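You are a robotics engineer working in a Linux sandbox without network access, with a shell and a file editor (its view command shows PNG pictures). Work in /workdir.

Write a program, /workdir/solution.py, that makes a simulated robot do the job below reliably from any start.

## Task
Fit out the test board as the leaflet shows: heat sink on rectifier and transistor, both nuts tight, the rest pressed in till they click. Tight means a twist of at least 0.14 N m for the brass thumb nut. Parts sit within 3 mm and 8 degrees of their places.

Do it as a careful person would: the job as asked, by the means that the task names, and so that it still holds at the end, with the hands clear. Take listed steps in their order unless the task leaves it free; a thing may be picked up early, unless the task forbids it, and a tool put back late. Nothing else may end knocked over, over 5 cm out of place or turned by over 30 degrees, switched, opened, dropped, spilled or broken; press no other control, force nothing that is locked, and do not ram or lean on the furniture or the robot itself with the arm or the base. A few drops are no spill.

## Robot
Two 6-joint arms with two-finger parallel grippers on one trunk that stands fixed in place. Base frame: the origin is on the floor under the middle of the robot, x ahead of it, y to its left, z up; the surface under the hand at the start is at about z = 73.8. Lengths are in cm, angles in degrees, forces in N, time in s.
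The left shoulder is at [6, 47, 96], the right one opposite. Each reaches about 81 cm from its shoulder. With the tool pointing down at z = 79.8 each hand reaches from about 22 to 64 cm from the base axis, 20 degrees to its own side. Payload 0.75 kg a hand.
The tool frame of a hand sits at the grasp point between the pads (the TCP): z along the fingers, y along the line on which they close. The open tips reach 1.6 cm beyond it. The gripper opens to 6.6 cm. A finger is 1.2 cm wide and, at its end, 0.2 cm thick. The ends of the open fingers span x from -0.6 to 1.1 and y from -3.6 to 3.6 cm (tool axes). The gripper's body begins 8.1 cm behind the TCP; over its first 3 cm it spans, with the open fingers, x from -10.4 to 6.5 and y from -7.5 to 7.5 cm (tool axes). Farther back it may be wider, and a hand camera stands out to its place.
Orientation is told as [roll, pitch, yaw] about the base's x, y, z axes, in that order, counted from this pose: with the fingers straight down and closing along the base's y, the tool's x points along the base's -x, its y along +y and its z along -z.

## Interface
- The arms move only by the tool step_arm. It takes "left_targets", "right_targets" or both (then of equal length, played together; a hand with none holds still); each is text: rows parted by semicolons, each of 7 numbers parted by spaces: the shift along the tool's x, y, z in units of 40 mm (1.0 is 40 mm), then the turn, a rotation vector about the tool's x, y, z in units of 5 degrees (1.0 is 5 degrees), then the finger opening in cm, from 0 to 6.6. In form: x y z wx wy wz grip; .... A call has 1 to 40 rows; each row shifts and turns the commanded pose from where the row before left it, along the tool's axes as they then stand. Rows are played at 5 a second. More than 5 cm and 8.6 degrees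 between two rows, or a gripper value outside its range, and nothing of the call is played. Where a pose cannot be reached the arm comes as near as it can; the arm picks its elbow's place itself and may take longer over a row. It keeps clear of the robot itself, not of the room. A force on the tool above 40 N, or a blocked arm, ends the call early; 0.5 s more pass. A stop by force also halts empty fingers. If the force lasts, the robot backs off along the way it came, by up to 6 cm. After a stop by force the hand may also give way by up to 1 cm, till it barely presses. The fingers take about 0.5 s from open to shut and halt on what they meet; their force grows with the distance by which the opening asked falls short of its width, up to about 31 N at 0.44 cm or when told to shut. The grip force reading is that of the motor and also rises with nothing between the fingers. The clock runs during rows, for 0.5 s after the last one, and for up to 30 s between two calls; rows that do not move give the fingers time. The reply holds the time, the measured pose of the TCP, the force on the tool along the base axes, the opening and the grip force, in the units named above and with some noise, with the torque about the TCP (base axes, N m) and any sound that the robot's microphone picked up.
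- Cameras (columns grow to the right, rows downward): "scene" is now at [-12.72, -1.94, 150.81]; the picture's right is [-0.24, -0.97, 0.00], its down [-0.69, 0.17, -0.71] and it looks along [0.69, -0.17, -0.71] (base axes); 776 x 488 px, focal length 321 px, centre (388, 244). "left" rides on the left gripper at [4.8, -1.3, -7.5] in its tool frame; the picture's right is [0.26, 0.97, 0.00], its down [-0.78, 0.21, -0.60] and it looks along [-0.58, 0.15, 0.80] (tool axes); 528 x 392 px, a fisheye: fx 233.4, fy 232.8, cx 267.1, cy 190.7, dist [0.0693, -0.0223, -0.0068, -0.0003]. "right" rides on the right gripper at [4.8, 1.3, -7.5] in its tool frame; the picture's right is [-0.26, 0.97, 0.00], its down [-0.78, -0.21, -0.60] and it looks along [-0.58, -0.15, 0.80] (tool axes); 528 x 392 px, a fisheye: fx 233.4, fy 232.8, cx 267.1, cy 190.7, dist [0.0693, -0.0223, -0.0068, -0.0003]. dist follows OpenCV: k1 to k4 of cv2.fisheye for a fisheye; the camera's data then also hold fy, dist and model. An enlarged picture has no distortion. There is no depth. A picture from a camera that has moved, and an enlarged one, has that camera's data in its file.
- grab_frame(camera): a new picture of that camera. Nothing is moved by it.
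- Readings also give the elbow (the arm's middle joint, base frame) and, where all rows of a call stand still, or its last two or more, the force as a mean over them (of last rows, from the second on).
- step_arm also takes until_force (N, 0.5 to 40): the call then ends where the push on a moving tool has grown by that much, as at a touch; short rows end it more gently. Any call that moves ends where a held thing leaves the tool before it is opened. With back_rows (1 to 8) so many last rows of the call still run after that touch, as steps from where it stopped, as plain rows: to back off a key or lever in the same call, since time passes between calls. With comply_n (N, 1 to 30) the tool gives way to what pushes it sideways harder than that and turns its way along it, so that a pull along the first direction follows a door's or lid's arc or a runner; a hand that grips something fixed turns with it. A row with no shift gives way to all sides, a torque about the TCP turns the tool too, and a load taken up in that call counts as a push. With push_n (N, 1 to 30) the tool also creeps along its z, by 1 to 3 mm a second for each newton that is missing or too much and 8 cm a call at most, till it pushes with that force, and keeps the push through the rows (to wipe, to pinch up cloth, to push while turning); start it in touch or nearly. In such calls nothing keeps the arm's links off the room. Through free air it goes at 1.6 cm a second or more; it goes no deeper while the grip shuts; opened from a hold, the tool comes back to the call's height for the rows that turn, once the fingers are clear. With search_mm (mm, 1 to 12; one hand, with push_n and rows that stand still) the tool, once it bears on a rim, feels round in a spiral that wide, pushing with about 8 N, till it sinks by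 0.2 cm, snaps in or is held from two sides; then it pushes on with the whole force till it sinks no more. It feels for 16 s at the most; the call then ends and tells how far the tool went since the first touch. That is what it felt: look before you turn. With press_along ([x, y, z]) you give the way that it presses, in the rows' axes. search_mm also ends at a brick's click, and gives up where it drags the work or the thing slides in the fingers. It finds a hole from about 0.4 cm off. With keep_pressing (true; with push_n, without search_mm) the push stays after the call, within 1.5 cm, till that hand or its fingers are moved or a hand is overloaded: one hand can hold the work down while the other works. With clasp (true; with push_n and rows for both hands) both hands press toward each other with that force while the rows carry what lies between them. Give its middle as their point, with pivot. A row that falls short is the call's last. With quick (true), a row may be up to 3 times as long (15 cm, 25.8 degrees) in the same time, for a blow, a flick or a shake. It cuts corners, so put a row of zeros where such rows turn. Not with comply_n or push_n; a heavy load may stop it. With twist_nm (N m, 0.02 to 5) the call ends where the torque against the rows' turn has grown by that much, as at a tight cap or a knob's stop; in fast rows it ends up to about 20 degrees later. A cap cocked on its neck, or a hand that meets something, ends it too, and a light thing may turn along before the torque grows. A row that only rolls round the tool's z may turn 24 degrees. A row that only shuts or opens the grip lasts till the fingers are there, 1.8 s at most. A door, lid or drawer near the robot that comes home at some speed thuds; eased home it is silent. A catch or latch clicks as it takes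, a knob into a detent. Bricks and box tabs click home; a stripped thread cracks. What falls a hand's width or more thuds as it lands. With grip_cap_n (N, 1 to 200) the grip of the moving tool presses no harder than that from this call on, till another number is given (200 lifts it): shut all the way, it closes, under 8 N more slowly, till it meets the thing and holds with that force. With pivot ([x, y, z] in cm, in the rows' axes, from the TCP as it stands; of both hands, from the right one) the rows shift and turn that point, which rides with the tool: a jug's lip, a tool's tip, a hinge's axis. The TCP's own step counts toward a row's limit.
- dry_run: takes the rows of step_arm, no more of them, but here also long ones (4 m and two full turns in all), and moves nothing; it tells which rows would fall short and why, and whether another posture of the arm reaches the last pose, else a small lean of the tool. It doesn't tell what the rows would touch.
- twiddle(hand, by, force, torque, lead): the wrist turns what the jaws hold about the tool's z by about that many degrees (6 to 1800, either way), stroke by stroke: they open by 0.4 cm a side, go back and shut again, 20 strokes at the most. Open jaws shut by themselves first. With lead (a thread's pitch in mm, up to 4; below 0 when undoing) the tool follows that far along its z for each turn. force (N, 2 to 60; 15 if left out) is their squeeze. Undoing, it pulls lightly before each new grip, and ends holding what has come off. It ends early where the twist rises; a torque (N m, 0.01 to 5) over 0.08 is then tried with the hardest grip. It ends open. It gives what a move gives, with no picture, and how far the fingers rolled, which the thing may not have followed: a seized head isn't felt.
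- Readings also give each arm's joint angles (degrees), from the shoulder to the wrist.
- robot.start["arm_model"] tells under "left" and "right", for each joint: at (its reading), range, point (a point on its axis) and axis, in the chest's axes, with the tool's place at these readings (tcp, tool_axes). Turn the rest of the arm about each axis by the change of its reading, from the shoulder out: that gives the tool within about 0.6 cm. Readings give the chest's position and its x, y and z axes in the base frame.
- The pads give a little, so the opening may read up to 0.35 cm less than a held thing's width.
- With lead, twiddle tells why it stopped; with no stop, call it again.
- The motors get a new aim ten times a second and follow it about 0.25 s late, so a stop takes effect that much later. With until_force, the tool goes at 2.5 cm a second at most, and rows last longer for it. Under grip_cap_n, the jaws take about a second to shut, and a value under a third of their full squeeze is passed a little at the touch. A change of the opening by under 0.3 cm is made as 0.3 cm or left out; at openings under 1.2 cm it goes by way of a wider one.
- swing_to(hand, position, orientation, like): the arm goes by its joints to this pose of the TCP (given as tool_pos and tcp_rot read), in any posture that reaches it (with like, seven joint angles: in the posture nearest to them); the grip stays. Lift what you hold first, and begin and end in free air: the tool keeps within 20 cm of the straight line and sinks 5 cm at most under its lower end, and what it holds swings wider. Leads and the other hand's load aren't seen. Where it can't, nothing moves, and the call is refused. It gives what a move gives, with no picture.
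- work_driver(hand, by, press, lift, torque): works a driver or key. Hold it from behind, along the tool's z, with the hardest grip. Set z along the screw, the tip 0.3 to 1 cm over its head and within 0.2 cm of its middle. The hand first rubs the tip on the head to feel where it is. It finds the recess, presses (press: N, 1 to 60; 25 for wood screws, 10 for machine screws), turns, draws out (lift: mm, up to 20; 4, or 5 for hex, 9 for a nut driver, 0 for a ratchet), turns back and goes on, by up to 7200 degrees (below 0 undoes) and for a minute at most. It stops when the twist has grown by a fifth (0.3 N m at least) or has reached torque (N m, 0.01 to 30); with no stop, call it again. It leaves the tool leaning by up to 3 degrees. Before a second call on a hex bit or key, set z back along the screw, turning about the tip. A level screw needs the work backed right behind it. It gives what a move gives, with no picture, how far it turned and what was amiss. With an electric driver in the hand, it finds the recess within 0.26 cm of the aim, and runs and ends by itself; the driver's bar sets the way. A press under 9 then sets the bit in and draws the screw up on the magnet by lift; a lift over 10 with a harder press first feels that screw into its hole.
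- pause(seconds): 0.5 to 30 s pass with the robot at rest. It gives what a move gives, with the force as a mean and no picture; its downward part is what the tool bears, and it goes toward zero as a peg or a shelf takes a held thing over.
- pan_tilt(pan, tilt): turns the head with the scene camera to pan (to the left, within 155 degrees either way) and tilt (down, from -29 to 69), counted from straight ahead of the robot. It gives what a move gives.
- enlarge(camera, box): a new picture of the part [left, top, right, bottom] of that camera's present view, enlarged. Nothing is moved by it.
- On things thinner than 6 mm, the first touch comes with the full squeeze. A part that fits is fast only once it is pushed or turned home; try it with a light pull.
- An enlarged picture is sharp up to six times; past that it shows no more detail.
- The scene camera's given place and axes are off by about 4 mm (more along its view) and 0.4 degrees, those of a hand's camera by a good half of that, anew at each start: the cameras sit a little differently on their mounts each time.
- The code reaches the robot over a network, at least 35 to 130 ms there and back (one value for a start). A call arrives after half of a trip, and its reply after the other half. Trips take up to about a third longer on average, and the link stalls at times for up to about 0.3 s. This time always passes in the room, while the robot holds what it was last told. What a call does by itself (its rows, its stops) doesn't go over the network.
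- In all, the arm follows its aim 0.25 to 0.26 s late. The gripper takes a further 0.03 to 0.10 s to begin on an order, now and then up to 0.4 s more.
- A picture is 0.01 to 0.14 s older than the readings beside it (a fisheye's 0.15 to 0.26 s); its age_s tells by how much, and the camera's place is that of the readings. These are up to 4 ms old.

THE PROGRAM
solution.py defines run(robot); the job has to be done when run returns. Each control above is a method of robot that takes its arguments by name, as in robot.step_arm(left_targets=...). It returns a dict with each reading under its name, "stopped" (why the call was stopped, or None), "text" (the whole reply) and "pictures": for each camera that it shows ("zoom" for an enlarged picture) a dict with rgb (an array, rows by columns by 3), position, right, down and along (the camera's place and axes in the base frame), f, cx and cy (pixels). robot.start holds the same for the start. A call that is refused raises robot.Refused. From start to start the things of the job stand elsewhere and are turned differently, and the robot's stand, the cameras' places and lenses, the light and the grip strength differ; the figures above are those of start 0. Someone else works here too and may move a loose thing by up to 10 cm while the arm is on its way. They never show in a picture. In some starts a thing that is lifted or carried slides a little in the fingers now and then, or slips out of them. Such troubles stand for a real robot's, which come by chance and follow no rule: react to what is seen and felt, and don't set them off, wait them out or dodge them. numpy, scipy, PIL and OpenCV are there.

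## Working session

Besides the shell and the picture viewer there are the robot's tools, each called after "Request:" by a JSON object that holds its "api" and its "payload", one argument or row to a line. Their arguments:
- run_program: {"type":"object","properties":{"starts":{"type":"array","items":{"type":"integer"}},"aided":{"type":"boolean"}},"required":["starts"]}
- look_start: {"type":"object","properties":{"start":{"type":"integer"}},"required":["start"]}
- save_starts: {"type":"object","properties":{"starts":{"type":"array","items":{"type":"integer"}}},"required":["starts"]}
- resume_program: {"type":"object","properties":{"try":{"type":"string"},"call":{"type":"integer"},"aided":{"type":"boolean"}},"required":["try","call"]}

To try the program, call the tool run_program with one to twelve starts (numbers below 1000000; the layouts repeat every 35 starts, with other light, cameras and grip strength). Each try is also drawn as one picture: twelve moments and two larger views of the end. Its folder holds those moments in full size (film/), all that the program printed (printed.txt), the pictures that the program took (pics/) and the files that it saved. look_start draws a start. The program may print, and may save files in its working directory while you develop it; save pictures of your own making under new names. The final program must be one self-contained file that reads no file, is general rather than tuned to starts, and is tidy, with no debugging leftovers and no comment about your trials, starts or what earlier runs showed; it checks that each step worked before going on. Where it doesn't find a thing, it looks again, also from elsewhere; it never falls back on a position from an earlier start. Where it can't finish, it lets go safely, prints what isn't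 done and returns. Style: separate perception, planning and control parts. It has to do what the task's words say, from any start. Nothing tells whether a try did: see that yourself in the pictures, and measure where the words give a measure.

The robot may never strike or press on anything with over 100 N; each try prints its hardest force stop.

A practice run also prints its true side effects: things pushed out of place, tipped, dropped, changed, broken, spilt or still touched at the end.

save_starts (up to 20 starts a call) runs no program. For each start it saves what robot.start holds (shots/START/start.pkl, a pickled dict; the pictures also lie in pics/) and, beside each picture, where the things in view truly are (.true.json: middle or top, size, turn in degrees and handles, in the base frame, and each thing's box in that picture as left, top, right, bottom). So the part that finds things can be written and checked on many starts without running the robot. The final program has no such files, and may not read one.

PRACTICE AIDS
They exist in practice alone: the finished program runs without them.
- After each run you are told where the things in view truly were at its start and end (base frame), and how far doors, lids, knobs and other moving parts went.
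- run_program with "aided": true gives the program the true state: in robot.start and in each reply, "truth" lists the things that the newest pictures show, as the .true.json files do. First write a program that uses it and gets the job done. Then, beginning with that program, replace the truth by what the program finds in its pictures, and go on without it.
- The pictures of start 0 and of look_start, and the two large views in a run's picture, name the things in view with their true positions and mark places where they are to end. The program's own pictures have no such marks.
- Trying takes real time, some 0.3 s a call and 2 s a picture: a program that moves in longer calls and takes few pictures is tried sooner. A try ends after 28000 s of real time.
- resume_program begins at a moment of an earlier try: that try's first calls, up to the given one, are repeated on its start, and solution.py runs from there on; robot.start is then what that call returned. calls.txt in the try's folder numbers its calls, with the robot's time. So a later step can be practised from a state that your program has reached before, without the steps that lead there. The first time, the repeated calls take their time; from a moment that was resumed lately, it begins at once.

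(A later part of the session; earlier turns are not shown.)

Request:
{"api": "run_program", "payload": {
  "starts": [1542,1544,1546,1548,1550,1552,1555,1556,1558,1561,1564,1569],
  "aided": false
}}

```text
start 1542: the program ran to its end; ended at 3296 s after 1320 calls; force stops 0; side effects: none; picture: runs/062_start1542/film.png
truly, at the start (base frame, cm): bridge rectifier middle [53.3, -15.2, 74.4], turned -22.0 degrees; power transistor middle [56.1, 18.7, 74.4], turned 55.0 degrees; long heat sink middle [43.4, 1.7, 75.0], turned -92.0 degrees; choke coil middle [46.9, -29.6, 74.7], turned 81.0 degrees; black box capacitor middle [45.0, -9.3, 74.6], turned -147.0 degrees; black box capacitor middle [50.1, 19.1, 74.6], turned -174.0 degrees; grey box capacitor middle [39.4, -20.2, 74.9], turned 69.0 degrees; small transformer middle [55.8, -40.9, 74.8], turned 51.0 degrees; yellow box capacitor middle [47.7, 12.7, 74.4], turned 16.0 degrees; plug-in relay middle [62.1, -18.6, 74.8], turned -44.0 degrees; blue can capacitor middle [44.8, 19.9, 74.6], turned 113.0 degrees; blue can capacitor middle [51.5, -46.6, 74.3], turned -150.0 degrees; purple can capacitor middle [44.9, 25.1, 74.4], turned 133.0 degrees; fuse carrier middle [44.0, -37.8, 74.4], turned 123.0 degrees; control card middle [48.6, -22.4, 74.2], turned -1.0 degrees; round buzzer middle [56.5, -33.5, 74.5], turned 24.0 degrees
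truly, at the end (base frame, cm): bridge rectifier middle [64.3, 5.6, 76.2], turned 0.0 degrees; power transistor middle [64.3, 1.2, 76.1], turned 90.0 degrees; long heat sink middle [64.4, 3.2, 78.0], turned -90.0 degrees; choke coil middle [64.3, -7.8, 77.5], turned 90.0 degrees; black box capacitor middle [59.5, 2.6, 76.9], turned 90.0 degrees; black box capacitor middle [59.5, 7.8, 76.9], turned 90.0 degrees; grey box capacitor middle [59.5, -2.8, 77.1], turned 90.0 degrees; small transformer middle [59.5, -8.0, 76.9], turned 91.0 degrees; yellow box capacitor middle [55.5, 8.2, 76.6], turned 90.0 degrees; plug-in relay middle [55.5, 3.6, 76.6], turned 91.0 degrees; blue can capacitor middle [55.5, -0.8, 76.9], turned 153.0 degrees; blue can capacitor middle [55.5, -4.5, 76.9], turned -165.0 degrees; purple can capacitor middle [55.5, -8.2, 76.6], turned -114.0 degrees; fuse carrier middle [52.1, 7.8, 76.5], turned -90.0 degrees; control card middle [52.1, 1.2, 77.3], turned 90.0 degrees; round buzzer middle [52.1, -5.8, 76.3], turned 94.0 degrees
The board is fitted out.

start 1544: the program ran to its end; ended at 3101 s after 1250 calls; force stops 0; side effects: none; picture: runs/062_start1544/film.png
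truly, at the start (base frame, cm): bridge rectifier middle [53.4, -21.8, 74.4], turned -138.0 degrees; power transistor middle [49.4, 30.9, 74.4], turned -62.0 degrees; long heat sink middle [41.6, 2.1, 75.0], turned -85.0 degrees; choke coil middle [54.6, -28.5, 74.7], turned -17.0 degrees; black box capacitor middle [39.8, -32.4, 74.6], turned 48.0 degrees; black box capacitor middle [42.5, 32.8, 74.6], turned 69.0 degrees; grey box capacitor middle [49.8, -15.2, 74.9], turned 178.0 degrees; small transformer middle [54.8, -34.6, 74.8], turned 165.0 degrees; yellow box capacitor middle [37.2, 11.9, 74.4], turned 26.0 degrees; plug-in relay middle [40.9, -12.7, 74.8], turned -96.0 degrees; blue can capacitor middle [40.6, -8.8, 74.6], turned -110.0 degrees; blue can capacitor middle [35.6, -7.0, 74.6], turned 52.0 degrees; purple can capacitor middle [38.1, 27.2, 74.4], turned -14.0 degrees; fuse carrier middle [45.0, -22.5, 74.4], turned -170.0 degrees; control card middle [46.0, -33.7, 74.1], turned 108.0 degrees; round buzzer middle [44.6, -10.0, 74.5], turned -96.0 degrees
truly, at the end (base frame, cm): bridge rectifier middle [59.3, 10.6, 76.2], turned -180.0 degrees; power transistor middle [59.3, 6.2, 76.2], turned -91.0 degrees; long heat sink middle [59.3, 8.3, 78.0], turned -91.0 degrees; choke coil middle [59.3, -2.8, 77.5], turned -90.0 degrees; black box capacitor middle [54.5, 7.6, 76.9], turned 90.0 degrees; black box capacitor middle [54.5, 12.8, 76.9], turned 90.0 degrees; grey box capacitor middle [54.5, 2.2, 77.1], turned 90.0 degrees; small transformer middle [54.5, -3.0, 76.9], turned 90.0 degrees; yellow box capacitor middle [50.5, 13.2, 76.6], turned 90.0 degrees; plug-in relay middle [50.5, 8.6, 76.6], turned -90.0 degrees; blue can capacitor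 middle [50.5, 0.5, 76.9], turned -177.0 degrees; blue can capacitor middle [50.5, 4.2, 76.9], turned -162.0 degrees; purple can capacitor middle [50.5, -3.2, 76.6], turned 96.0 degrees; fuse carrier middle [47.1, 12.8, 76.5], turned 90.0 degrees; control card middle [47.1, 6.2, 77.3], turned 90.0 degrees; round buzzer middle [47.1, -0.8, 76.3], turned -91.0 degrees
Trouble: the rectifier doesn't come to rest where it should
Trouble: the left arm stopped: stopped in row 5 (left hand): the held thing left the tool; the commanded pose is now the measured one
Trouble: the fingers don't find the nut on its stud
Trouble: the choke didn't go into its place
The board is fitted out.

start 1546: the program ran to its end; ended at 2796 s after 1138 calls; force stops 0; side effects: none; picture: runs/062_start1546/film.png
truly, at the start (base frame, cm): bridge rectifier middle [38.6, -25.3, 74.4], turned -2.0 degrees; power transistor middle [49.9, 29.3, 74.4], turned -48.0 degrees; long heat sink middle [39.6, 4.4, 75.0], turned -73.0 degrees; choke coil middle [52.1, -32.7, 74.7], turned 106.0 degrees; black box capacitor middle [44.1, -21.4, 74.6], turned 152.0 degrees; black box capacitor middle [33.8, 22.7, 74.6], turned -45.0 degrees; grey box capacitor middle [37.1, -10.0, 74.9], turned -160.0 degrees; small transformer middle [43.6, -10.8, 75.1], turned -86.0 degrees; yellow box capacitor middle [40.5, 15.3, 74.4], turned -149.0 degrees; plug-in relay middle [42.5, -5.6, 74.8], turned 37.0 degrees; blue can capacitor middle [43.8, 27.7, 74.6], turned 139.0 degrees; blue can capacitor middle [40.0, -39.8, 74.3], turned 131.0 degrees; purple can capacitor middle [48.8, 17.9, 74.4], turned -92.0 degrees; fuse carrier middle [33.6, -20.3, 74.4], turned -44.0 degrees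; control card middle [57.2, -17.0, 74.2], turned 77.0 degrees; round buzzer middle [54.7, -39.2, 74.2], turned 23.0 degrees
truly, at the end (base frame, cm): bridge rectifier middle [59.3, 10.6, 76.2], turned 90.0 degrees; power transistor middle [59.3, 6.2, 76.1], turned 90.0 degrees; long heat sink middle [59.4, 8.2, 78.0], turned -90.0 degrees; choke coil middle [59.3, -2.8, 77.5], turned 90.0 degrees; black box capacitor middle [54.5, 7.6, 76.9], turned 90.0 degrees; black box capacitor middle [54.5, 12.8, 76.9], turned 90.0 degrees; grey box capacitor middle [54.5, 2.2, 77.1], turned 90.0 degrees; small transformer middle [54.5, -3.0, 76.9], turned -90.0 degrees; yellow box capacitor middle [50.5, 13.2, 76.6], turned 90.0 degrees; plug-in relay middle [50.5, 8.6, 76.6], turned 90.0 degrees; blue can capacitor middle [50.5, 4.2, 76.9], turned 166.0 degrees; blue can capacitor middle [50.5, 0.5, 76.9], turned -173.0 degrees; purple can capacitor middle [50.5, -3.2, 76.6], turned 175.0 degrees; fuse carrier middle [47.1, 12.8, 76.5], turned 90.0 degrees; control card middle [47.1, 6.2, 77.3], turned 90.0 degrees; round buzzer middle [47.1, -0.8, 76.3], turned -33.0 degrees
The board is fitted out.

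start 1548: the program ran to its end; ended at 2773 s after 1067 calls; force stops 0; side effects: none; picture: runs/062_start1548/film.png
truly, at the start (base frame, cm): bridge rectifier middle [57.7, -44.1, 74.3], turned 108.0 degrees; power transistor middle [39.1, 2.9, 74.4], turned 175.0 degrees; long heat sink middle [47.0, -7.7, 75.0], turned -91.0 degrees; choke coil middle [50.7, -20.7, 74.7], turned 126.0 degrees; black box capacitor middle [44.1, -34.8, 74.6], turned -10.0 degrees; black box capacitor middle [55.9, 9.6, 74.6], turned 116.0 degrees; grey box capacitor middle [43.4, -27.8, 74.9], turned 162.0 degrees; small transformer middle [43.4, -41.7, 75.1], turned 52.0 degrees; yellow box capacitor middle [55.9, 22.9, 74.4], turned 141.0 degrees; plug-in relay middle [43.6, -17.9, 74.8], turned 51.0 degrees; blue can capacitor middle [46.7, 3.0, 74.6], turned 60.0 degrees; blue can capacitor middle [49.5, -26.8, 74.6], turned -91.0 degrees; purple can capacitor middle [47.2, 14.0, 74.4], turned 85.0 degrees; fuse carrier middle [48.1, -39.6, 74.4], turned 92.0 degrees; control card middle [54.7, -32.2, 74.2], turned -26.0 degrees; round buzzer middle [55.9, -20.8, 74.5], turned -122.0 degrees
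truly, at the end (base frame, cm): bridge rectifier middle [64.3, 0.6, 76.2], turned -179.0 degrees; power transistor middle [64.3, -3.8, 76.1], turned 90.0 degrees; long heat sink middle [64.4, -1.9, 78.0], turned -90.0 degrees; choke coil middle [64.3, -12.8, 77.5], turned 90.0 degrees; black box capacitor middle [59.5, -2.4, 76.9], turned 90.0 degrees; black box capacitor middle [59.5, 2.8, 76.9], turned 90.0 degrees; grey box capacitor middle [59.5, -7.8, 77.1], turned 90.0 degrees; small transformer middle [59.5, -13.0, 76.9], turned -90.0 degrees; yellow box capacitor middle [55.5, 3.2, 76.6], turned 90.0 degrees; plug-in relay middle [55.5, -1.4, 76.6], turned -90.0 degrees; blue can capacitor middle [55.5, -5.8, 76.9], turned -169.0 degrees; blue can capacitor middle [55.5, -9.5, 76.9], turned 176.0 degrees; purple can capacitor middle [55.5, -13.2, 76.6], turned 161.0 degrees; fuse carrier middle [52.1, 2.8, 76.5], turned 90.0 degrees; control card middle [52.1, -3.8, 77.3], turned 90.0 degrees; round buzzer middle [52.1, -10.8, 76.3], turned -137.0 degrees
Trouble: the nut isn't where it was seen
The board is fitted out.

start 1550: the program ran to its end; ended at 2093 s after 821 calls; force stops 0; side effects: none; picture: runs/062_start1550/film.png
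truly, at the start (base frame, cm): bridge rectifier middle [37.7, -32.9, 74.4], turned -106.0 degrees; power transistor middle [32.8, 9.8, 74.4], turned -112.0 degrees; long heat sink middle [30.7, -6.1, 75.0], turned -95.0 degrees; choke coil middle [30.4, -29.7, 74.7], turned 67.0 degrees; black box capacitor middle [27.0, -46.1, 74.3], turned -9.0 degrees; black box capacitor middle [30.7, 20.5, 74.6], turned 66.0 degrees; grey box capacitor middle [44.6, -36.2, 74.9], turned 117.0 degrees; small transformer middle [39.1, -21.6, 75.1], turned -99.0 degrees; yellow box capacitor middle [27.8, 13.1, 74.4], turned 73.0 degrees; plug-in relay middle [25.9, -35.9, 74.8], turned 162.0 degrees; blue can capacitor middle [40.6, 10.1, 74.6], turned 150.0 degrees; blue can capacitor middle [42.2, -51.0, 74.3], turned 50.0 degrees; purple can capacitor middle [40.5, 19.5, 74.4], turned -3.0 degrees; fuse carrier middle [38.7, -42.1, 74.4], turned -166.0 degrees; control card middle [29.6, -19.4, 74.2], turned -168.0 degrees; round buzzer middle [29.8, -38.1, 74.5], turned 124.0 degrees
truly, at the end (base frame, cm): bridge rectifier middle [49.3, 0.6, 76.2], turned 1.0 degrees; power transistor middle [49.3, -3.8, 76.2], turned -90.0 degrees; long heat sink middle [49.3, -1.9, 78.0], turned 90.0 degrees; choke coil middle [49.3, -12.8, 77.5], turned 90.0 degrees; black box capacitor middle [44.5, -2.4, 76.9], turned 90.0 degrees; black box capacitor middle [44.5, 2.8, 76.9], turned 90.0 degrees; grey box capacitor middle [44.5, -7.8, 77.1], turned 90.0 degrees; small transformer middle [44.5, -13.0, 76.9], turned 89.0 degrees; yellow box capacitor middle [40.5, 3.2, 76.6], turned 90.0 degrees; plug-in relay middle [40.5, -1.4, 76.6], turned 90.0 degrees; blue can capacitor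 middle [40.5, -5.8, 76.9], turned 154.0 degrees; blue can capacitor middle [40.5, -9.5, 76.9], turned -164.0 degrees; purple can capacitor middle [40.5, -13.2, 76.6], turned 144.0 degrees; fuse carrier middle [37.1, 2.8, 76.5], turned 90.0 degrees; control card middle [37.1, -3.8, 77.3], turned 90.0 degrees; round buzzer middle [37.1, -10.8, 76.3], turned -62.0 degrees
The board is fitted out.

start 1552: the program ran to its end; ended at 2401 s after 929 calls; force stops 0; side effects: none; picture: runs/062_start1552/film.png
truly, at the start (base frame, cm): bridge rectifier middle [41.0, -14.9, 74.4], turned -172.0 degrees; power transistor middle [36.7, 22.9, 74.4], turned -176.0 degrees; long heat sink middle [35.8, 0.9, 75.0], turned -96.0 degrees; choke coil middle [30.0, -19.1, 74.7], turned 130.0 degrees; black box capacitor middle [46.1, -17.3, 74.6], turned 75.0 degrees; black box capacitor middle [34.7, 12.2, 74.6], turned 34.0 degrees; grey box capacitor middle [36.2, -39.1, 74.8], turned -62.0 degrees; small transformer middle [50.6, -27.2, 75.1], turned -9.0 degrees; yellow box capacitor middle [42.9, 24.3, 74.4], turned 131.0 degrees; plug-in relay middle [51.1, -37.4, 74.5], turned -105.0 degrees; blue can capacitor middle [51.7, 27.5, 74.3], turned -61.0 degrees; blue can capacitor middle [28.7, -14.6, 74.6], turned -37.0 degrees; purple can capacitor middle [43.8, 18.7, 74.4], turned 45.0 degrees; fuse carrier middle [45.5, -37.8, 74.4], turned 145.0 degrees; control card middle [37.0, -27.9, 74.2], turned -178.0 degrees; round buzzer middle [38.0, -23.6, 74.5], turned -42.0 degrees
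truly, at the end (base frame, cm): bridge rectifier middle [54.3, 5.6, 76.2], turned -90.0 degrees; power transistor middle [54.3, 1.2, 76.1], turned -90.0 degrees; long heat sink middle [54.4, 3.1, 78.0], turned -90.0 degrees; choke coil middle [54.3, -7.8, 77.5], turned 90.0 degrees; black box capacitor middle [49.5, 2.6, 76.9], turned 90.0 degrees; black box capacitor middle [49.5, 7.8, 76.9], turned 90.0 degrees; grey box capacitor middle [49.5, -2.8, 77.1], turned 91.0 degrees; small transformer middle [49.5, -8.0, 76.9], turned -90.0 degrees; yellow box capacitor middle [45.5, 8.2, 76.6], turned 90.0 degrees; plug-in relay middle [45.5, 3.6, 76.6], turned -90.0 degrees; blue can capacitor middle [45.5, -0.8, 76.9], turned -87.0 degrees; blue can capacitor middle [45.5, -4.5, 76.9], turned -154.0 degrees; purple can capacitor middle [45.5, -8.2, 76.6], turned 161.0 degrees; fuse carrier middle [42.1, 7.8, 76.5], turned 90.0 degrees; control card middle [42.1, 1.2, 77.3], turned 90.0 degrees; round buzzer middle [42.1, -5.8, 76.3], turned 56.0 degrees
Trouble: the nut isn't where it was seen
The board is fitted out.

start 1555: the program ran to its end; ended at 3405 s after 1388 calls; force stops 0; side effects: none; picture: runs/062_start1555/film.png
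truly, at the start (base frame, cm): bridge rectifier middle [52.6, -17.5, 74.4], turned 84.0 degrees; power transistor middle [41.5, 25.8, 74.4], turned -107.0 degrees; long heat sink middle [44.0, 3.5, 75.0], turned -69.0 degrees; choke coil middle [60.7, -14.1, 74.7], turned 158.0 degrees; black box capacitor middle [44.5, -9.1, 74.6], turned 21.0 degrees; black box capacitor middle [57.4, 13.7, 74.6], turned 14.0 degrees; grey box capacitor middle [59.7, -25.5, 74.9], turned 34.0 degrees; small transformer middle [45.3, -13.9, 75.1], turned 92.0 degrees; yellow box capacitor middle [50.8, 14.6, 74.4], turned 83.0 degrees; plug-in relay middle [48.6, -23.6, 74.8], turned -62.0 degrees; blue can capacitor middle [45.8, 20.4, 74.6], turned -39.0 degrees; blue can capacitor middle [42.0, -18.8, 74.6], turned 35.0 degrees; purple can capacitor middle [41.0, 21.4, 74.4], turned -168.0 degrees; fuse carrier middle [43.1, -38.8, 74.3], turned 154.0 degrees; control card middle [53.4, -43.1, 73.9], turned 160.0 degrees; round buzzer middle [54.1, -30.6, 74.5], turned -135.0 degrees
truly, at the end (base frame, cm): bridge rectifier middle [64.3, 5.6, 76.2], turned 90.0 degrees; power transistor middle [64.3, 1.2, 76.1], turned -90.0 degrees; long heat sink middle [64.3, 3.2, 78.0], turned -89.0 degrees; choke coil middle [64.3, -7.8, 77.5], turned 90.0 degrees; black box capacitor middle [59.5, 2.6, 76.9], turned 90.0 degrees; black box capacitor middle [59.5, 7.8, 76.9], turned 90.0 degrees; grey box capacitor middle [59.5, -2.8, 77.1], turned 90.0 degrees; small transformer middle [59.5, -8.0, 76.9], turned 90.0 degrees; yellow box capacitor middle [55.5, 8.2, 76.6], turned 90.0 degrees; plug-in relay middle [55.5, 3.6, 76.6], turned -90.0 degrees; blue can capacitor middle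 [55.5, -0.8, 76.9], turned 109.0 degrees; blue can capacitor middle [55.5, -4.5, 76.9], turned 167.0 degrees; purple can capacitor middle [55.5, -8.2, 76.6], turned 125.0 degrees; fuse carrier middle [52.1, 7.8, 76.5], turned -90.0 degrees; control card middle [52.1, 1.2, 77.3], turned 90.0 degrees; round buzzer middle [52.1, -5.8, 76.3], turned -122.0 degrees
Trouble: the transistor has slipped
The board is fitted out.

start 1556: the program ran to its end; ended at 2196 s after 905 calls; force stops 0; side effects: none; picture: runs/062_start1556/film.png
truly, at the start (base frame, cm): bridge rectifier middle [34.7, 1.3, 74.4], turned 116.0 degrees; power transistor middle [34.9, 40.1, 74.4], turned 58.0 degrees; long heat sink middle [30.8, 22.5, 75.0], turned 79.0 degrees; choke coil middle [38.7, -24.2, 74.5], turned -157.0 degrees; black box capacitor middle [30.1, -7.9, 74.6], turned 89.0 degrees; black box capacitor middle [34.8, 33.4, 74.6], turned 63.0 degrees; grey box capacitor middle [32.1, -13.9, 74.9], turned -57.0 degrees; small transformer middle [46.6, 1.8, 75.1], turned 170.0 degrees; yellow box capacitor middle [42.1, 30.0, 74.4], turned -111.0 degrees; plug-in relay middle [44.1, -28.6, 74.5], turned 84.0 degrees; blue can capacitor middle [35.0, 11.0, 74.6], turned 165.0 degrees; blue can capacitor middle [39.5, -6.6, 74.6], turned -2.0 degrees; purple can capacitor middle [36.7, 25.4, 74.4], turned 114.0 degrees; fuse carrier middle [45.1, -14.4, 74.4], turned 1.0 degrees; control card middle [46.1, -2.5, 74.2], turned -13.0 degrees; round buzzer middle [31.9, -28.8, 74.2], turned 37.0 degrees
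truly, at the end (base frame, cm): bridge rectifier middle [54.3, 20.6, 76.2], turned 0.0 degrees; power transistor middle [54.3, 16.2, 76.1], turned -90.0 degrees; long heat sink middle [54.4, 18.3, 78.0], turned 90.0 degrees; choke coil middle [54.3, 7.2, 77.5], turned 90.0 degrees; black box capacitor middle [49.5, 17.6, 76.9], turned -89.0 degrees; black box capacitor middle [49.5, 22.8, 76.9], turned 90.0 degrees; grey box capacitor middle [49.5, 12.2, 77.1], turned 90.0 degrees; small transformer middle [49.5, 7.0, 76.9], turned -90.0 degrees; yellow box capacitor middle [45.5, 23.2, 76.6], turned 89.0 degrees; plug-in relay middle [45.5, 18.6, 76.6], turned -90.0 degrees; blue can capacitor middle [45.5, 14.2, 76.9], turned 152.0 degrees; blue can capacitor middle [45.5, 10.5, 76.9], turned 164.0 degrees; purple can capacitor middle [45.5, 6.8, 76.6], turned -115.0 degrees; fuse carrier middle [42.1, 22.8, 76.5], turned -90.0 degrees; control card middle [42.1, 16.2, 77.3], turned -90.0 degrees; round buzzer middle [42.1, 9.2, 76.3], turned -53.0 degrees
Trouble: the left arm stopped: stopped in row 16 (left hand): the held thing left the tool; the commanded pose is now the measured one
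The board is fitted out.

start 1558: the program ran to its end; ended at 2334 s after 960 calls; force stops 0; side effects: none; picture: runs/062_start1558/film.png
truly, at the start (base frame, cm): bridge rectifier middle [43.4, -15.8, 74.4], turned 149.0 degrees; power transistor middle [45.4, 38.5, 74.4], turned 118.0 degrees; long heat sink middle [35.5, 20.2, 75.0], turned -82.0 degrees; choke coil middle [33.4, -18.3, 74.7], turned -89.0 degrees; black box capacitor middle [43.8, -32.0, 74.3], turned 83.0 degrees; black box capacitor middle [33.9, 32.3, 74.6], turned -156.0 degrees; grey box capacitor middle [30.0, -28.4, 74.6], turned -41.0 degrees; small transformer middle [38.1, -10.8, 75.1], turned -95.0 degrees; yellow box capacitor middle [33.6, 1.9, 74.4], turned 71.0 degrees; plug-in relay middle [51.3, -24.5, 74.5], turned -13.0 degrees; blue can capacitor middle [31.2, 38.9, 74.6], turned 80.0 degrees; blue can capacitor middle [37.1, -26.7, 74.3], turned 127.0 degrees; purple can capacitor middle [29.6, 18.2, 74.4], turned 66.0 degrees; fuse carrier middle [45.2, 1.5, 74.4], turned 89.0 degrees; control card middle [41.6, -5.7, 74.2], turned 20.0 degrees; round buzzer middle [49.5, -15.2, 74.5], turned -135.0 degrees
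truly, at the end (base frame, cm): bridge rectifier middle [54.3, 20.6, 76.2], turned -90.0 degrees; power transistor middle [54.3, 16.2, 76.1], turned -90.0 degrees; long heat sink middle [54.4, 18.2, 78.0], turned 90.0 degrees; choke coil middle [54.3, 7.2, 77.5], turned 89.0 degrees; black box capacitor middle [49.5, 17.6, 76.9], turned 90.0 degrees; black box capacitor middle [49.5, 22.8, 76.9], turned 90.0 degrees; grey box capacitor middle [49.5, 12.2, 77.1], turned 90.0 degrees; small transformer middle [49.5, 7.0, 76.9], turned -90.0 degrees; yellow box capacitor middle [45.5, 23.2, 76.6], turned 90.0 degrees; plug-in relay middle [45.5, 18.6, 76.6], turned 90.0 degrees; blue can capacitor middle [45.5, 14.2, 76.9], turned 104.0 degrees; blue can capacitor middle [45.5, 10.5, 76.9], turned -114.0 degrees; purple can capacitor middle [45.5, 6.8, 76.6], turned 146.0 degrees; fuse carrier middle [42.1, 22.8, 76.5], turned 90.0 degrees; control card middle [42.1, 16.2, 77.3], turned -91.0 degrees; round buzzer middle [42.1, 9.2, 76.3], turned -154.0 degrees
Trouble: the right arm stopped: stopped in row 20 (right hand): the held thing left the tool; the commanded pose is now the measured one
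Trouble: the transformer isn't where it was seen
Trouble: the left arm stopped: stopped in row 29 (left hand): the held thing left the tool; the commanded pose is now the measured one
The board is fitted out.

start 1561: the program ran to its end; ended at 2645 s after 992 calls; force stops 0; side effects: none; picture: runs/062_start1561/film.png
truly, at the start (base frame, cm): bridge rectifier middle [43.0, -27.2, 74.4], turned 171.0 degrees; power transistor middle [36.7, 14.3, 74.4], turned 0.0 degrees; long heat sink middle [38.5, 1.0, 75.0], turned -90.0 degrees; choke coil middle [47.7, -18.5, 75.7], turned -82.0 degrees; black box capacitor middle [49.2, -26.9, 74.6], turned -82.0 degrees; black box capacitor middle [41.4, 24.0, 74.6], turned 126.0 degrees; grey box capacitor middle [42.3, -46.2, 74.6], turned -42.0 degrees; small transformer middle [42.4, -10.9, 75.1], turned -85.0 degrees; yellow box capacitor middle [50.7, 13.9, 74.4], turned 56.0 degrees; plug-in relay middle [35.8, -21.9, 74.8], turned -89.0 degrees; blue can capacitor middle [42.1, 17.6, 74.6], turned 136.0 degrees; blue can capacitor middle [57.1, -20.7, 74.6], turned 96.0 degrees; purple can capacitor middle [43.7, 12.8, 74.4], turned 166.0 degrees; fuse carrier middle [41.9, -34.0, 74.4], turned -109.0 degrees; control card middle [41.7, -19.8, 74.2], turned -56.0 degrees; round buzzer middle [39.0, -38.5, 74.4], turned 87.0 degrees
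truly, at the end (base frame, cm): bridge rectifier middle [59.3, 5.6, 76.2], turned -90.0 degrees; power transistor middle [59.3, 1.2, 76.2], turned -90.0 degrees; long heat sink middle [59.4, 3.1, 78.0], turned -90.0 degrees; choke coil middle [59.3, -7.8, 77.5], turned -91.0 degrees; black box capacitor middle [54.5, 2.6, 76.9], turned 90.0 degrees; black box capacitor middle [54.5, 7.8, 76.9], turned 90.0 degrees; grey box capacitor middle [54.5, -2.8, 77.1], turned 89.0 degrees; small transformer middle [54.5, -8.0, 76.9], turned -90.0 degrees; yellow box capacitor middle [50.5, 8.2, 76.6], turned 90.0 degrees; plug-in relay middle [50.5, 3.6, 76.6], turned 91.0 degrees; blue can capacitor middle [50.5, -0.8, 76.9], turned 138.0 degrees; blue can capacitor middle [50.5, -4.5, 76.9], turned 146.0 degrees; purple can capacitor middle [50.5, -8.2, 76.6], turned -57.0 degrees; fuse carrier middle [47.1, 7.8, 76.5], turned -90.0 degrees; control card middle [47.1, 1.2, 77.3], turned 90.0 degrees; round buzzer middle [47.1, -5.8, 76.3], turned -78.0 degrees
Trouble: the fingers didn't get down around the purple can
The board is fitted out.

start 1564: the program ran to its end; ended at 3306 s after 1351 calls; force stops 0; side effects: none; picture: runs/062_start1564/film.png
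truly, at the start (base frame, cm): bridge rectifier middle [45.7, -15.6, 74.4], turned -116.0 degrees; power transistor middle [46.6, 20.2, 74.4], turned -145.0 degrees; long heat sink middle [41.8, 8.7, 75.0], turned -64.0 degrees; choke coil middle [44.6, -32.2, 74.7], turned -75.0 degrees; black box capacitor middle [52.2, -37.2, 74.6], turned 101.0 degrees; black box capacitor middle [47.0, 25.7, 74.6], turned 177.0 degrees; grey box capacitor middle [58.3, -39.6, 74.8], turned 17.0 degrees; small transformer middle [56.1, -16.4, 75.1], turned -138.0 degrees; yellow box capacitor middle [54.1, 23.1, 74.4], turned -30.0 degrees; plug-in relay middle [50.7, -14.1, 74.8], turned -19.0 degrees; blue can capacitor middle [47.5, -2.6, 74.6], turned -32.0 degrees; blue can capacitor middle [52.9, -43.8, 74.3], turned -13.0 degrees; purple can capacitor middle [47.8, -8.7, 74.4], turned 158.0 degrees; fuse carrier middle [43.2, -45.6, 74.1], turned -130.0 degrees; control card middle [50.4, -24.1, 74.2], turned -54.0 degrees; round buzzer middle [58.3, -33.2, 74.5], turned 124.0 degrees
truly, at the end (base frame, cm): bridge rectifier middle [64.3, 5.6, 76.2], turned 90.0 degrees; power transistor middle [64.3, 1.2, 76.1], turned -90.0 degrees; long heat sink middle [64.3, 3.1, 78.0], turned -91.0 degrees; choke coil middle [64.3, -7.8, 77.5], turned 90.0 degrees; black box capacitor middle [59.5, 2.6, 76.9], turned 90.0 degrees; black box capacitor middle [59.5, 7.8, 76.9], turned 90.0 degrees; grey box capacitor middle [59.5, -2.8, 77.1], turned 90.0 degrees; small transformer middle [59.5, -8.0, 76.9], turned -90.0 degrees; yellow box capacitor middle [55.5, 8.2, 76.6], turned 90.0 degrees; plug-in relay middle [55.5, 3.6, 76.6], turned -90.0 degrees; blue can capacitor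 middle [55.5, -0.8, 76.9], turned 161.0 degrees; blue can capacitor middle [55.5, -4.5, 76.9], turned -167.0 degrees; purple can capacitor middle [55.5, -8.2, 76.6], turned -169.0 degrees; fuse carrier middle [52.1, 7.8, 76.5], turned -90.0 degrees; control card middle [52.1, 1.2, 77.3], turned 90.0 degrees; round buzzer middle [52.1, -5.8, 76.3], turned 157.0 degrees
Trouble: the fingers closed to 0.0 cm on the rectifier
Trouble: the fingers closed to 0.0 cm on the rectifier
The board is fitted out.

start 1569: the program ran to its end; ended at 2386 s after 1066 calls; force stops 0; side effects: none; picture: runs/062_start1569/film.png
truly, at the start (base frame, cm): bridge rectifier middle [46.4, -19.4, 74.4], turned -97.0 degrees; power transistor middle [41.6, 6.0, 74.4], turned 107.0 degrees; long heat sink middle [37.3, -5.3, 75.0], turned 115.0 degrees; choke coil middle [40.0, -21.4, 74.7], turned 125.0 degrees; black box capacitor middle [46.7, -29.4, 74.6], turned 126.0 degrees; black box capacitor middle [35.9, 12.0, 74.6], turned 62.0 degrees; grey box capacitor middle [35.4, -39.9, 74.9], turned 19.0 degrees; small transformer middle [53.3, -52.8, 74.8], turned -12.0 degrees; yellow box capacitor middle [52.1, 10.7, 74.4], turned 125.0 degrees; plug-in relay middle [51.3, -34.5, 74.8], turned -106.0 degrees; blue can capacitor middle [42.9, 19.5, 74.6], turned 61.0 degrees; blue can capacitor middle [43.4, -36.3, 74.6], turned -156.0 degrees; purple can capacitor middle [38.5, 18.8, 74.4], turned 152.0 degrees; fuse carrier middle [34.0, -20.1, 74.4], turned -94.0 degrees; control card middle [39.6, -28.3, 74.2], turned -179.0 degrees; round buzzer middle [53.0, -18.0, 74.5], turned 11.0 degrees
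truly, at the end (base frame, cm): bridge rectifier middle [59.3, 0.6, 76.2], turned 180.0 degrees; power transistor middle [59.3, -3.8, 76.2], turned 90.0 degrees; long heat sink middle [59.3, -1.8, 78.0], turned 90.0 degrees; choke coil middle [40.0, -21.4, 74.7], turned 125.0 degrees; black box capacitor middle [46.7, -29.4, 74.6], turned 126.0 degrees; black box capacitor middle [35.9, 12.0, 74.6], turned 62.0 degrees; grey box capacitor middle [35.4, -39.9, 74.9], turned 19.0 degrees; small transformer middle [53.3, -52.8, 74.8], turned -12.0 degrees; yellow box capacitor middle [52.1, 10.7, 74.4], turned 125.0 degrees; plug-in relay middle [51.3, -34.5, 74.8], turned -106.0 degrees; blue can capacitor middle [42.9, 19.5, 74.6], turned 61.0 degrees; blue can capacitor middle [43.4, -36.3, 74.6], turned -156.0 degrees; purple can capacitor middle [38.5, 18.8, 74.4], turned 152.0 degrees; fuse carrier middle [34.0, -20.1, 74.4], turned -94.0 degrees; control card middle [39.6, -28.3, 74.2], turned -179.0 degrees; round buzzer middle [53.0, -18.0, 74.5], turned 11.0 degrees
Trouble: the nut doesn't get tight
Trouble: the nut doesn't get tight
Trouble: the nut doesn't get tight
Trouble: the nut doesn't get tight
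Trouble: the nut doesn't get tight
Trouble: the nut doesn't get tight
Trouble: the nut doesn't get tight
Trouble: the nut doesn't get tight
Trouble: the nut doesn't get tight
Trouble: the nut doesn't get tight
Trouble: the nut doesn't get tight
Trouble: the nut doesn't get tight
Trouble: the nut doesn't get tight
Trouble: the nut doesn't get tight
Trouble: the nut doesn't get tight
Not done: choke not in place, transformer not in place, grey capacitor not in place, black capacitor not in place, black capacitor not in place, purple can not in place, blue can not in place, blue can not in place, relay not in place, yellow capacitor not in place, buzzer not in place, control card not in place, fuse carrier not in place, nuts not tight
```

View /workdir/runs/062_start1569/film.png

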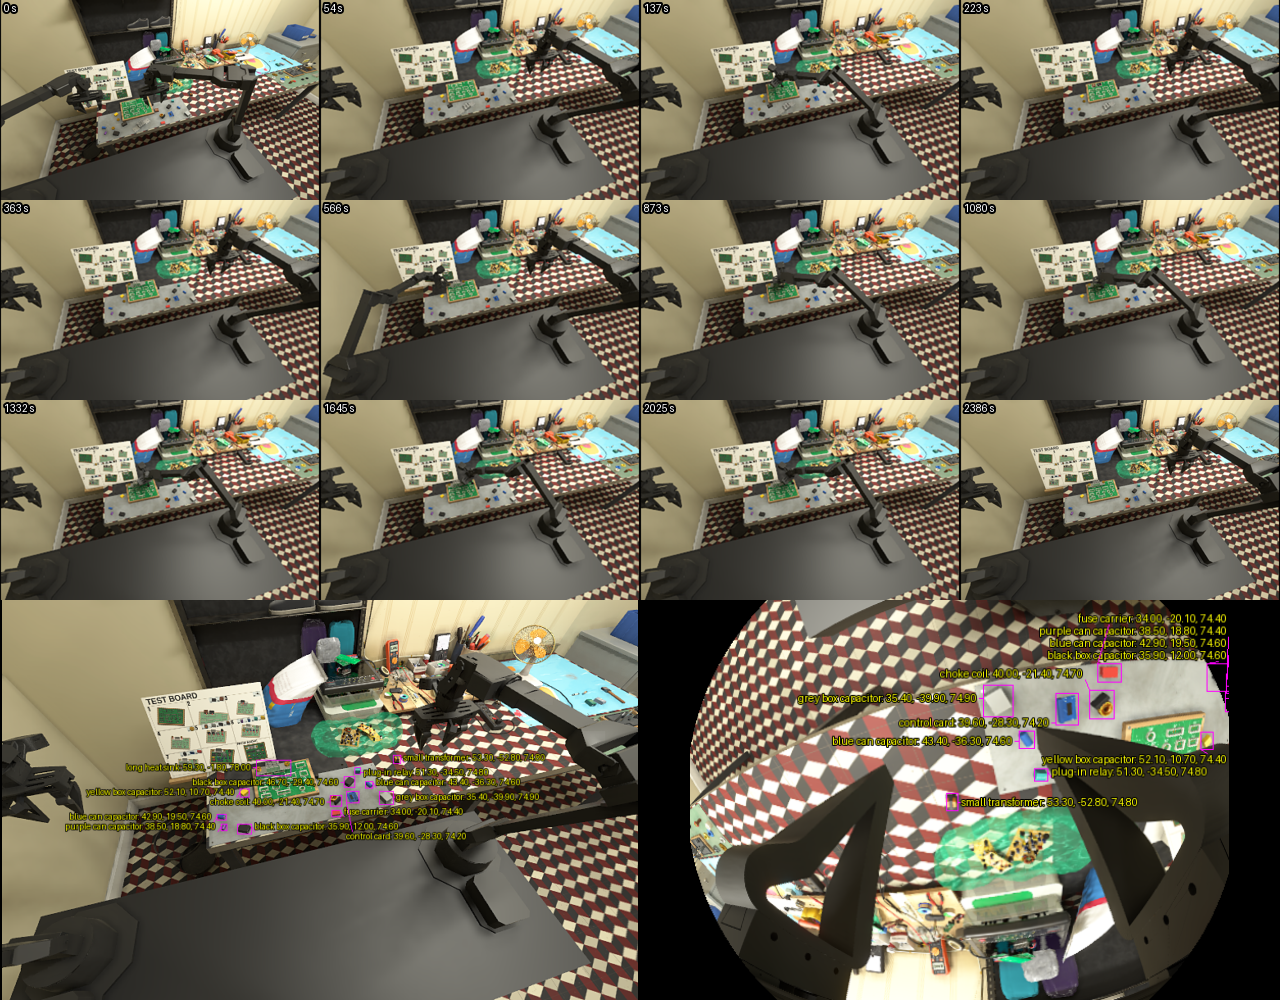

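```bash
cd /workdir && cp solution.py final_062.py && rm -rf src_062 && cp -r src src_062 && ls runs/062_start1569 && ls runs/062_start1569/pics | wc -l && grep -n "tight" solution.py | head -40; cut -c1-150 runs/062_start1569/calls.txt | awk '{print $0}' | sed -n '1,3p'
```

```text
calls.txt
film
film.png
pics
printed.txt
solution.py
612
2283:        self.hold, self.wrenches, self.nuts_tight = None, {}, False
2593:        self.wrenches[place], self.nuts_tight = Wrench(self, nut, place), False
2606:    def tighten_nuts(self):
2611:        second.tighten(3)
2612:        first.tighten(3)
2613:        second.tighten(2)
2614:        self.nuts_tight = True
2691:    def tighten(self, stalls):
2700:                raise Mishap("the nut doesn't get tight")
2831:        elif (not step or step[0].fixing == CLICKED) and not self.worker.nuts_tight:
2832:            self.worker.tighten_nuts()
2861:        undone += ["nuts not tight"] * (not self.worker.nuts_tight)
1 1.5 s swing_to
2 3.1 s swing_to
3 3.2 s grab_frame
```

```bash
cd /workdir && sed -n '2560,2790p' solution.py
```

```text
        arm.bear_down(arm.line(shifted(tool, -UP * 0.1), step=0.15), self.TOUCH)
        arm.bear_down(arm.line(shifted(arm.tool, way), step=0.2), self.TOUCH, kept=self.TOUCH)
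        part.pose = shifted(part.pose, way / 2)
        arm.relax()
        arm.rise(2.0)

    def press_top(self, part, place):
        """Pushes on the top of a part in its place with shut fingers; True if it clicks."""
        for shift in (0.0, 0.25):
            arm, tool = self.poise(apply(part.pose, (shift, 0.0, part.kind.size[2])), self.terrain())
            arm.follow(arm.line(shifted(tool, UP * 0.4)))
            arm.sounds, kept = [], 0.0
            for force in (self.PRESSES[1], self.HARD_PRESS):
                if not arm.heard_click:
                    arm.bear_down(arm.line(shifted(tool, -UP * 0.15), step=0.15), force, 4, kept)
                    kept = force
            arm.relax()
            arm.rise(2.0)
            if arm.heard_click:
                self.clicked.add(place)
                return True
        self.jammed.add(place)
        return False

    def screw(self, place, goal):
        """Puts the held nut on its stud."""
        nut, arm = self.hold.part, self.hold.arm
        self.feel_way_in(place, shifted(goal, -UP * FIRST_THREAD))
        arm.bear_down(arm.line(shifted(arm.tool, -UP * 0.15)), self.TOUCH)
        self.release(self.planner.ROOM_TO_PICK)
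        self.take_on(nut, place)

    def take_on(self, nut, place):
        self.wrenches[place], self.nuts_tight = Wrench(self, nut, place), False

    def fix_as_it_sits(self, part, place):
        """Finishes a part that is found in its place already; False if it isn't there or has to be set in anew."""
        if not part.sits_at(self.rig.board @ place.pose, 0.75 if place.fixing == SCREWED else 0.3):
            return False
        if place in self.jammed:
            self.jammed.remove(place)
            return False
        if place.fixing == SCREWED:
            self.take_on(part, place)
        return place.fixing != CLICKED or place in self.clicked or self.press_top(part, place)

    def tighten_nuts(self):
        """Tightens both nuts by turns, for one alone would lever the heat sink off the parts under it."""
        first, second = self.wrenches.values()
        first.run_down()
        second.run_down()
        second.tighten(3)
        first.tighten(3)
        second.tighten(2)
        self.nuts_tight = True


class Wrench:
    """Turns a nut on its stud stroke by stroke, and keeps count of how high it stands over the heat sink."""

    NEARLY_DOWN, DOWN = 0.08, 0.05
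    TWIST, LAST_TURN = 0.18, 45.0

    def __init__(self, worker, nut, place):
        self.worker, self.scene, self.nut, self.place = worker, worker.scene, nut, place
        self.foot = apply(worker.rig.board, place.at)
        self.height, self.shift = FIRST_THREAD, np.zeros(3)
        self.stalls = 0
        self.ratchet = self.arm = None
        self.seen_height()

    def seen_height(self):
        self.worker.clear_view()
        height = self.scene.see_nut(self.nut, self.place, [self.scene.board_overview()])
        if height is None:
            raise Mishap("the nut isn't seen on its stud")
        return height

    def approach(self):
        """Brings the open fingers down around the nut."""
        worker = self.worker
        self.ratchet = worker.planner.ratchet(self.foot, Terrain(worker.rig.board, self.scene.others(self.nut)))
        self.arm = arm = worker.arms[self.ratchet.hand]
        middle = self.ratchet.poses(2 * self.ratchet.step, self.height)[1]
        worker.travel(arm, arm.chain.posture(shifted(middle, UP * 1.8)), self.ratchet.opening)
        self.shift = apply(self.scene.board_view(arm.hand, self.nut.centre, 12.0)[1], self.place.at) - self.foot
        arm.follow(arm.line(shifted(middle, self.shift + UP * 0.5)))

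    def stroke(self, angle):
        """Takes the nut, turns it by up to an angle and lets go."""
        arm, ratchet = self.arm, self.ratchet
        tools = pose(None, self.shift) @ ratchet.poses(angle, self.height)
        way_back = pose(None, self.shift + UP * (max(self.height, 0.0) + 0.3)) @ ratchet.between(arm.tool, tools[0])
        arm.follow(paced(arm.chain.posture(np.concatenate([way_back, tools[:1]]))), familiar=True)
        for _ in range(3):
            miss = apply(arm.tool, TIP) - apply(tools[0], TIP)
            if norm(miss) < 0.25:
                break
            arm.follow(arm.line(shifted(tools[0], UP * 0.4), tools[0]))
        path = paced(arm.chain.posture(tools))
        push, twist = 2.0 * (self.height > FIRST_THREAD - PITCH), self.TWIST * (self.height < self.DOWN)
        path = np.vstack([path, path[-1]])
        aims = arm.aims(path, [arm.chain.torques(q, push, twist) for q in path])
        arm.set_fingers(0.0)
        if abs(arm.width - self.nut.kind.size[0]) > 0.55:
            arm.set_fingers(ratchet.opening)
            raise Mishap("the fingers don't find the nut on its stud")
        try:
            arm.play(aims)
            self.stalls += self.height < self.DOWN
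        except Mishap as mishap:
            print("A stroke on the nut ended early:", mishap)
        arm.set_fingers(ratchet.opening)
        self.height -= PITCH * ratchet.step * (len(tools) - 1) / 360
        if arm.astray or arm.calls > 80:
            arm.regain()
            self.approach()

    def run_down(self):
        """Turns the nut down till it is seen to be just short of the heat sink."""
        for _ in range(4):
            if self.height < self.NEARLY_DOWN + 0.01:
                return
            self.approach()
            while self.height > self.NEARLY_DOWN + 0.005:
                self.stroke((self.height - self.NEARLY_DOWN) / PITCH * 360)
            self.arm.rise(2.5)
            seen = self.seen_height()
            self.height = seen - 0.05 if seen > self.NEARLY_DOWN + 0.15 else self.height
        raise Mishap("the nut doesn't run down its stud")

    def tighten(self, stalls):
        """Turns the nut on till it has withstood the hardest grip in so many strokes in a row, then a long one.

        The short strokes end half a flute on, so the flutes show whether the nut has followed.
        """
        self.approach()
        self.stalls, before = 0, self.scene.see_flutes(self.nut, self.arm.hand)
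        while self.stalls < stalls:
            if self.height < -0.3:
                raise Mishap("the nut doesn't get tight")
            flutes = 0.5 if self.stalls or self.ratchet.stroke < 1.5 * 360 / FLUTES else 1.5
            self.stroke(flutes * 360 / FLUTES)
            after = self.scene.see_flutes(self.nut, self.arm.hand)
            if abs(np.angle(after * np.conj(before))) > 0.9:
                self.stalls = 0
            before = after
        for _ in range(math.ceil(self.LAST_TURN / self.ratchet.stroke)):
            self.stroke(self.LAST_TURN)
        self.arm.rise(2.5)


# =============================================================================================
# The job
# =============================================================================================

class Job:
    """Works through the leaflet, and gets over mishaps by looking again and trying anew."""

    TRIES_IN_A_ROW, TRIES_IN_ALL = 15, 60

    def __init__(self, robot):
        self.troubles = (Mishap, robot.Refused, ValueError, IndexError)
        self.rig = Rig(robot.start)
        self.arms = {hand: Arm(robot, self.rig, hand) for hand in HANDS}
        self.scene = Scene(robot, self.rig, self.arms)
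        self.planner = Planner(self.rig)
        self.worker = Worker(self.rig, self.arms, self.scene, self.planner)
        self.prepared = self.checked = False

    def prepare(self):
        """Clears the view, finds the board, calibrates both arms against it and finds the parts."""
        for hand, arm in self.arms.items():
            arm.swing(arm.chain.posture(Worker.PARKING[hand]))
        self.scene.find_board()
        for hand, arm in self.arms.items():
            seen = 0
            for q in self.planner.board_views(hand):
                self.worker.travel(arm, q)
                seen += self.scene.sight_board(hand)
            if seen < 2:
                raise Mishap(f"the {hand} hand's camera doesn't show the board")
        self.survey()
        self.prepared = True

    def survey(self):
        self.worker.clear_view()
        pictures = self.scene.overview()
        self.scene.survey(pictures)
        if self.scene.missing():
            self.scene.search(pictures, anyhow=True)

    def searches(self):
        """Looks for the missing parts ever more thoroughly, and yields before and after each look."""
        yield
        for _ in range(2):
            self.survey()
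            yield
        for point in self.scene.scan_points():
            with contextlib.suppress(Unreachable):
                self.scene.search([Features(self.worker.close_look(point, 18.0), point)], anyhow=True)
                yield

    def choice(self, place):
        """The loose part that is meant for a place; of two of a kind, the left one goes to the left place."""
        parts = sorted(self.scene.loose(place.kind), key=lambda part: -part.centre[1])
        rank = sum(other.kind is place.kind and other.at[0] < place.at[0] for other in self.scene.open_places())
        there = [part for part in parts if norm(part.centre - apply(self.rig.board, place.at)) < 2.0]
        return there[0] if there else parts[min(rank, len(parts) - 1)]

    def part_for(self, place):
        """A loose part for a place, which a close look has borne out."""
        for _ in self.searches():
            while self.scene.loose(place.kind):
                with contextlib.suppress(NotThere):
                    part = self.choice(place)
                    self.worker.inspect(part)
                    return part
        self.scene.refuted.clear()
        raise Mishap(f"no {place.kind.name} is found")

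    def bring(self, place):
        """Takes a part to a place, regrasping it on the table as needed, and fixes it there."""
        worker, part = self.worker, self.part_for(place)
        fix = {LAID: worker.lay, SCREWED: worker.screw, CLICKED: worker.click}[place.fixing]
        for _ in range(9):
            worker.inspect(part)
            if worker.fix_as_it_sits(part, place):
                break
            transfer = self.planner.first_transfer(part, place, self.scene.others(part))
            if not transfer:
```

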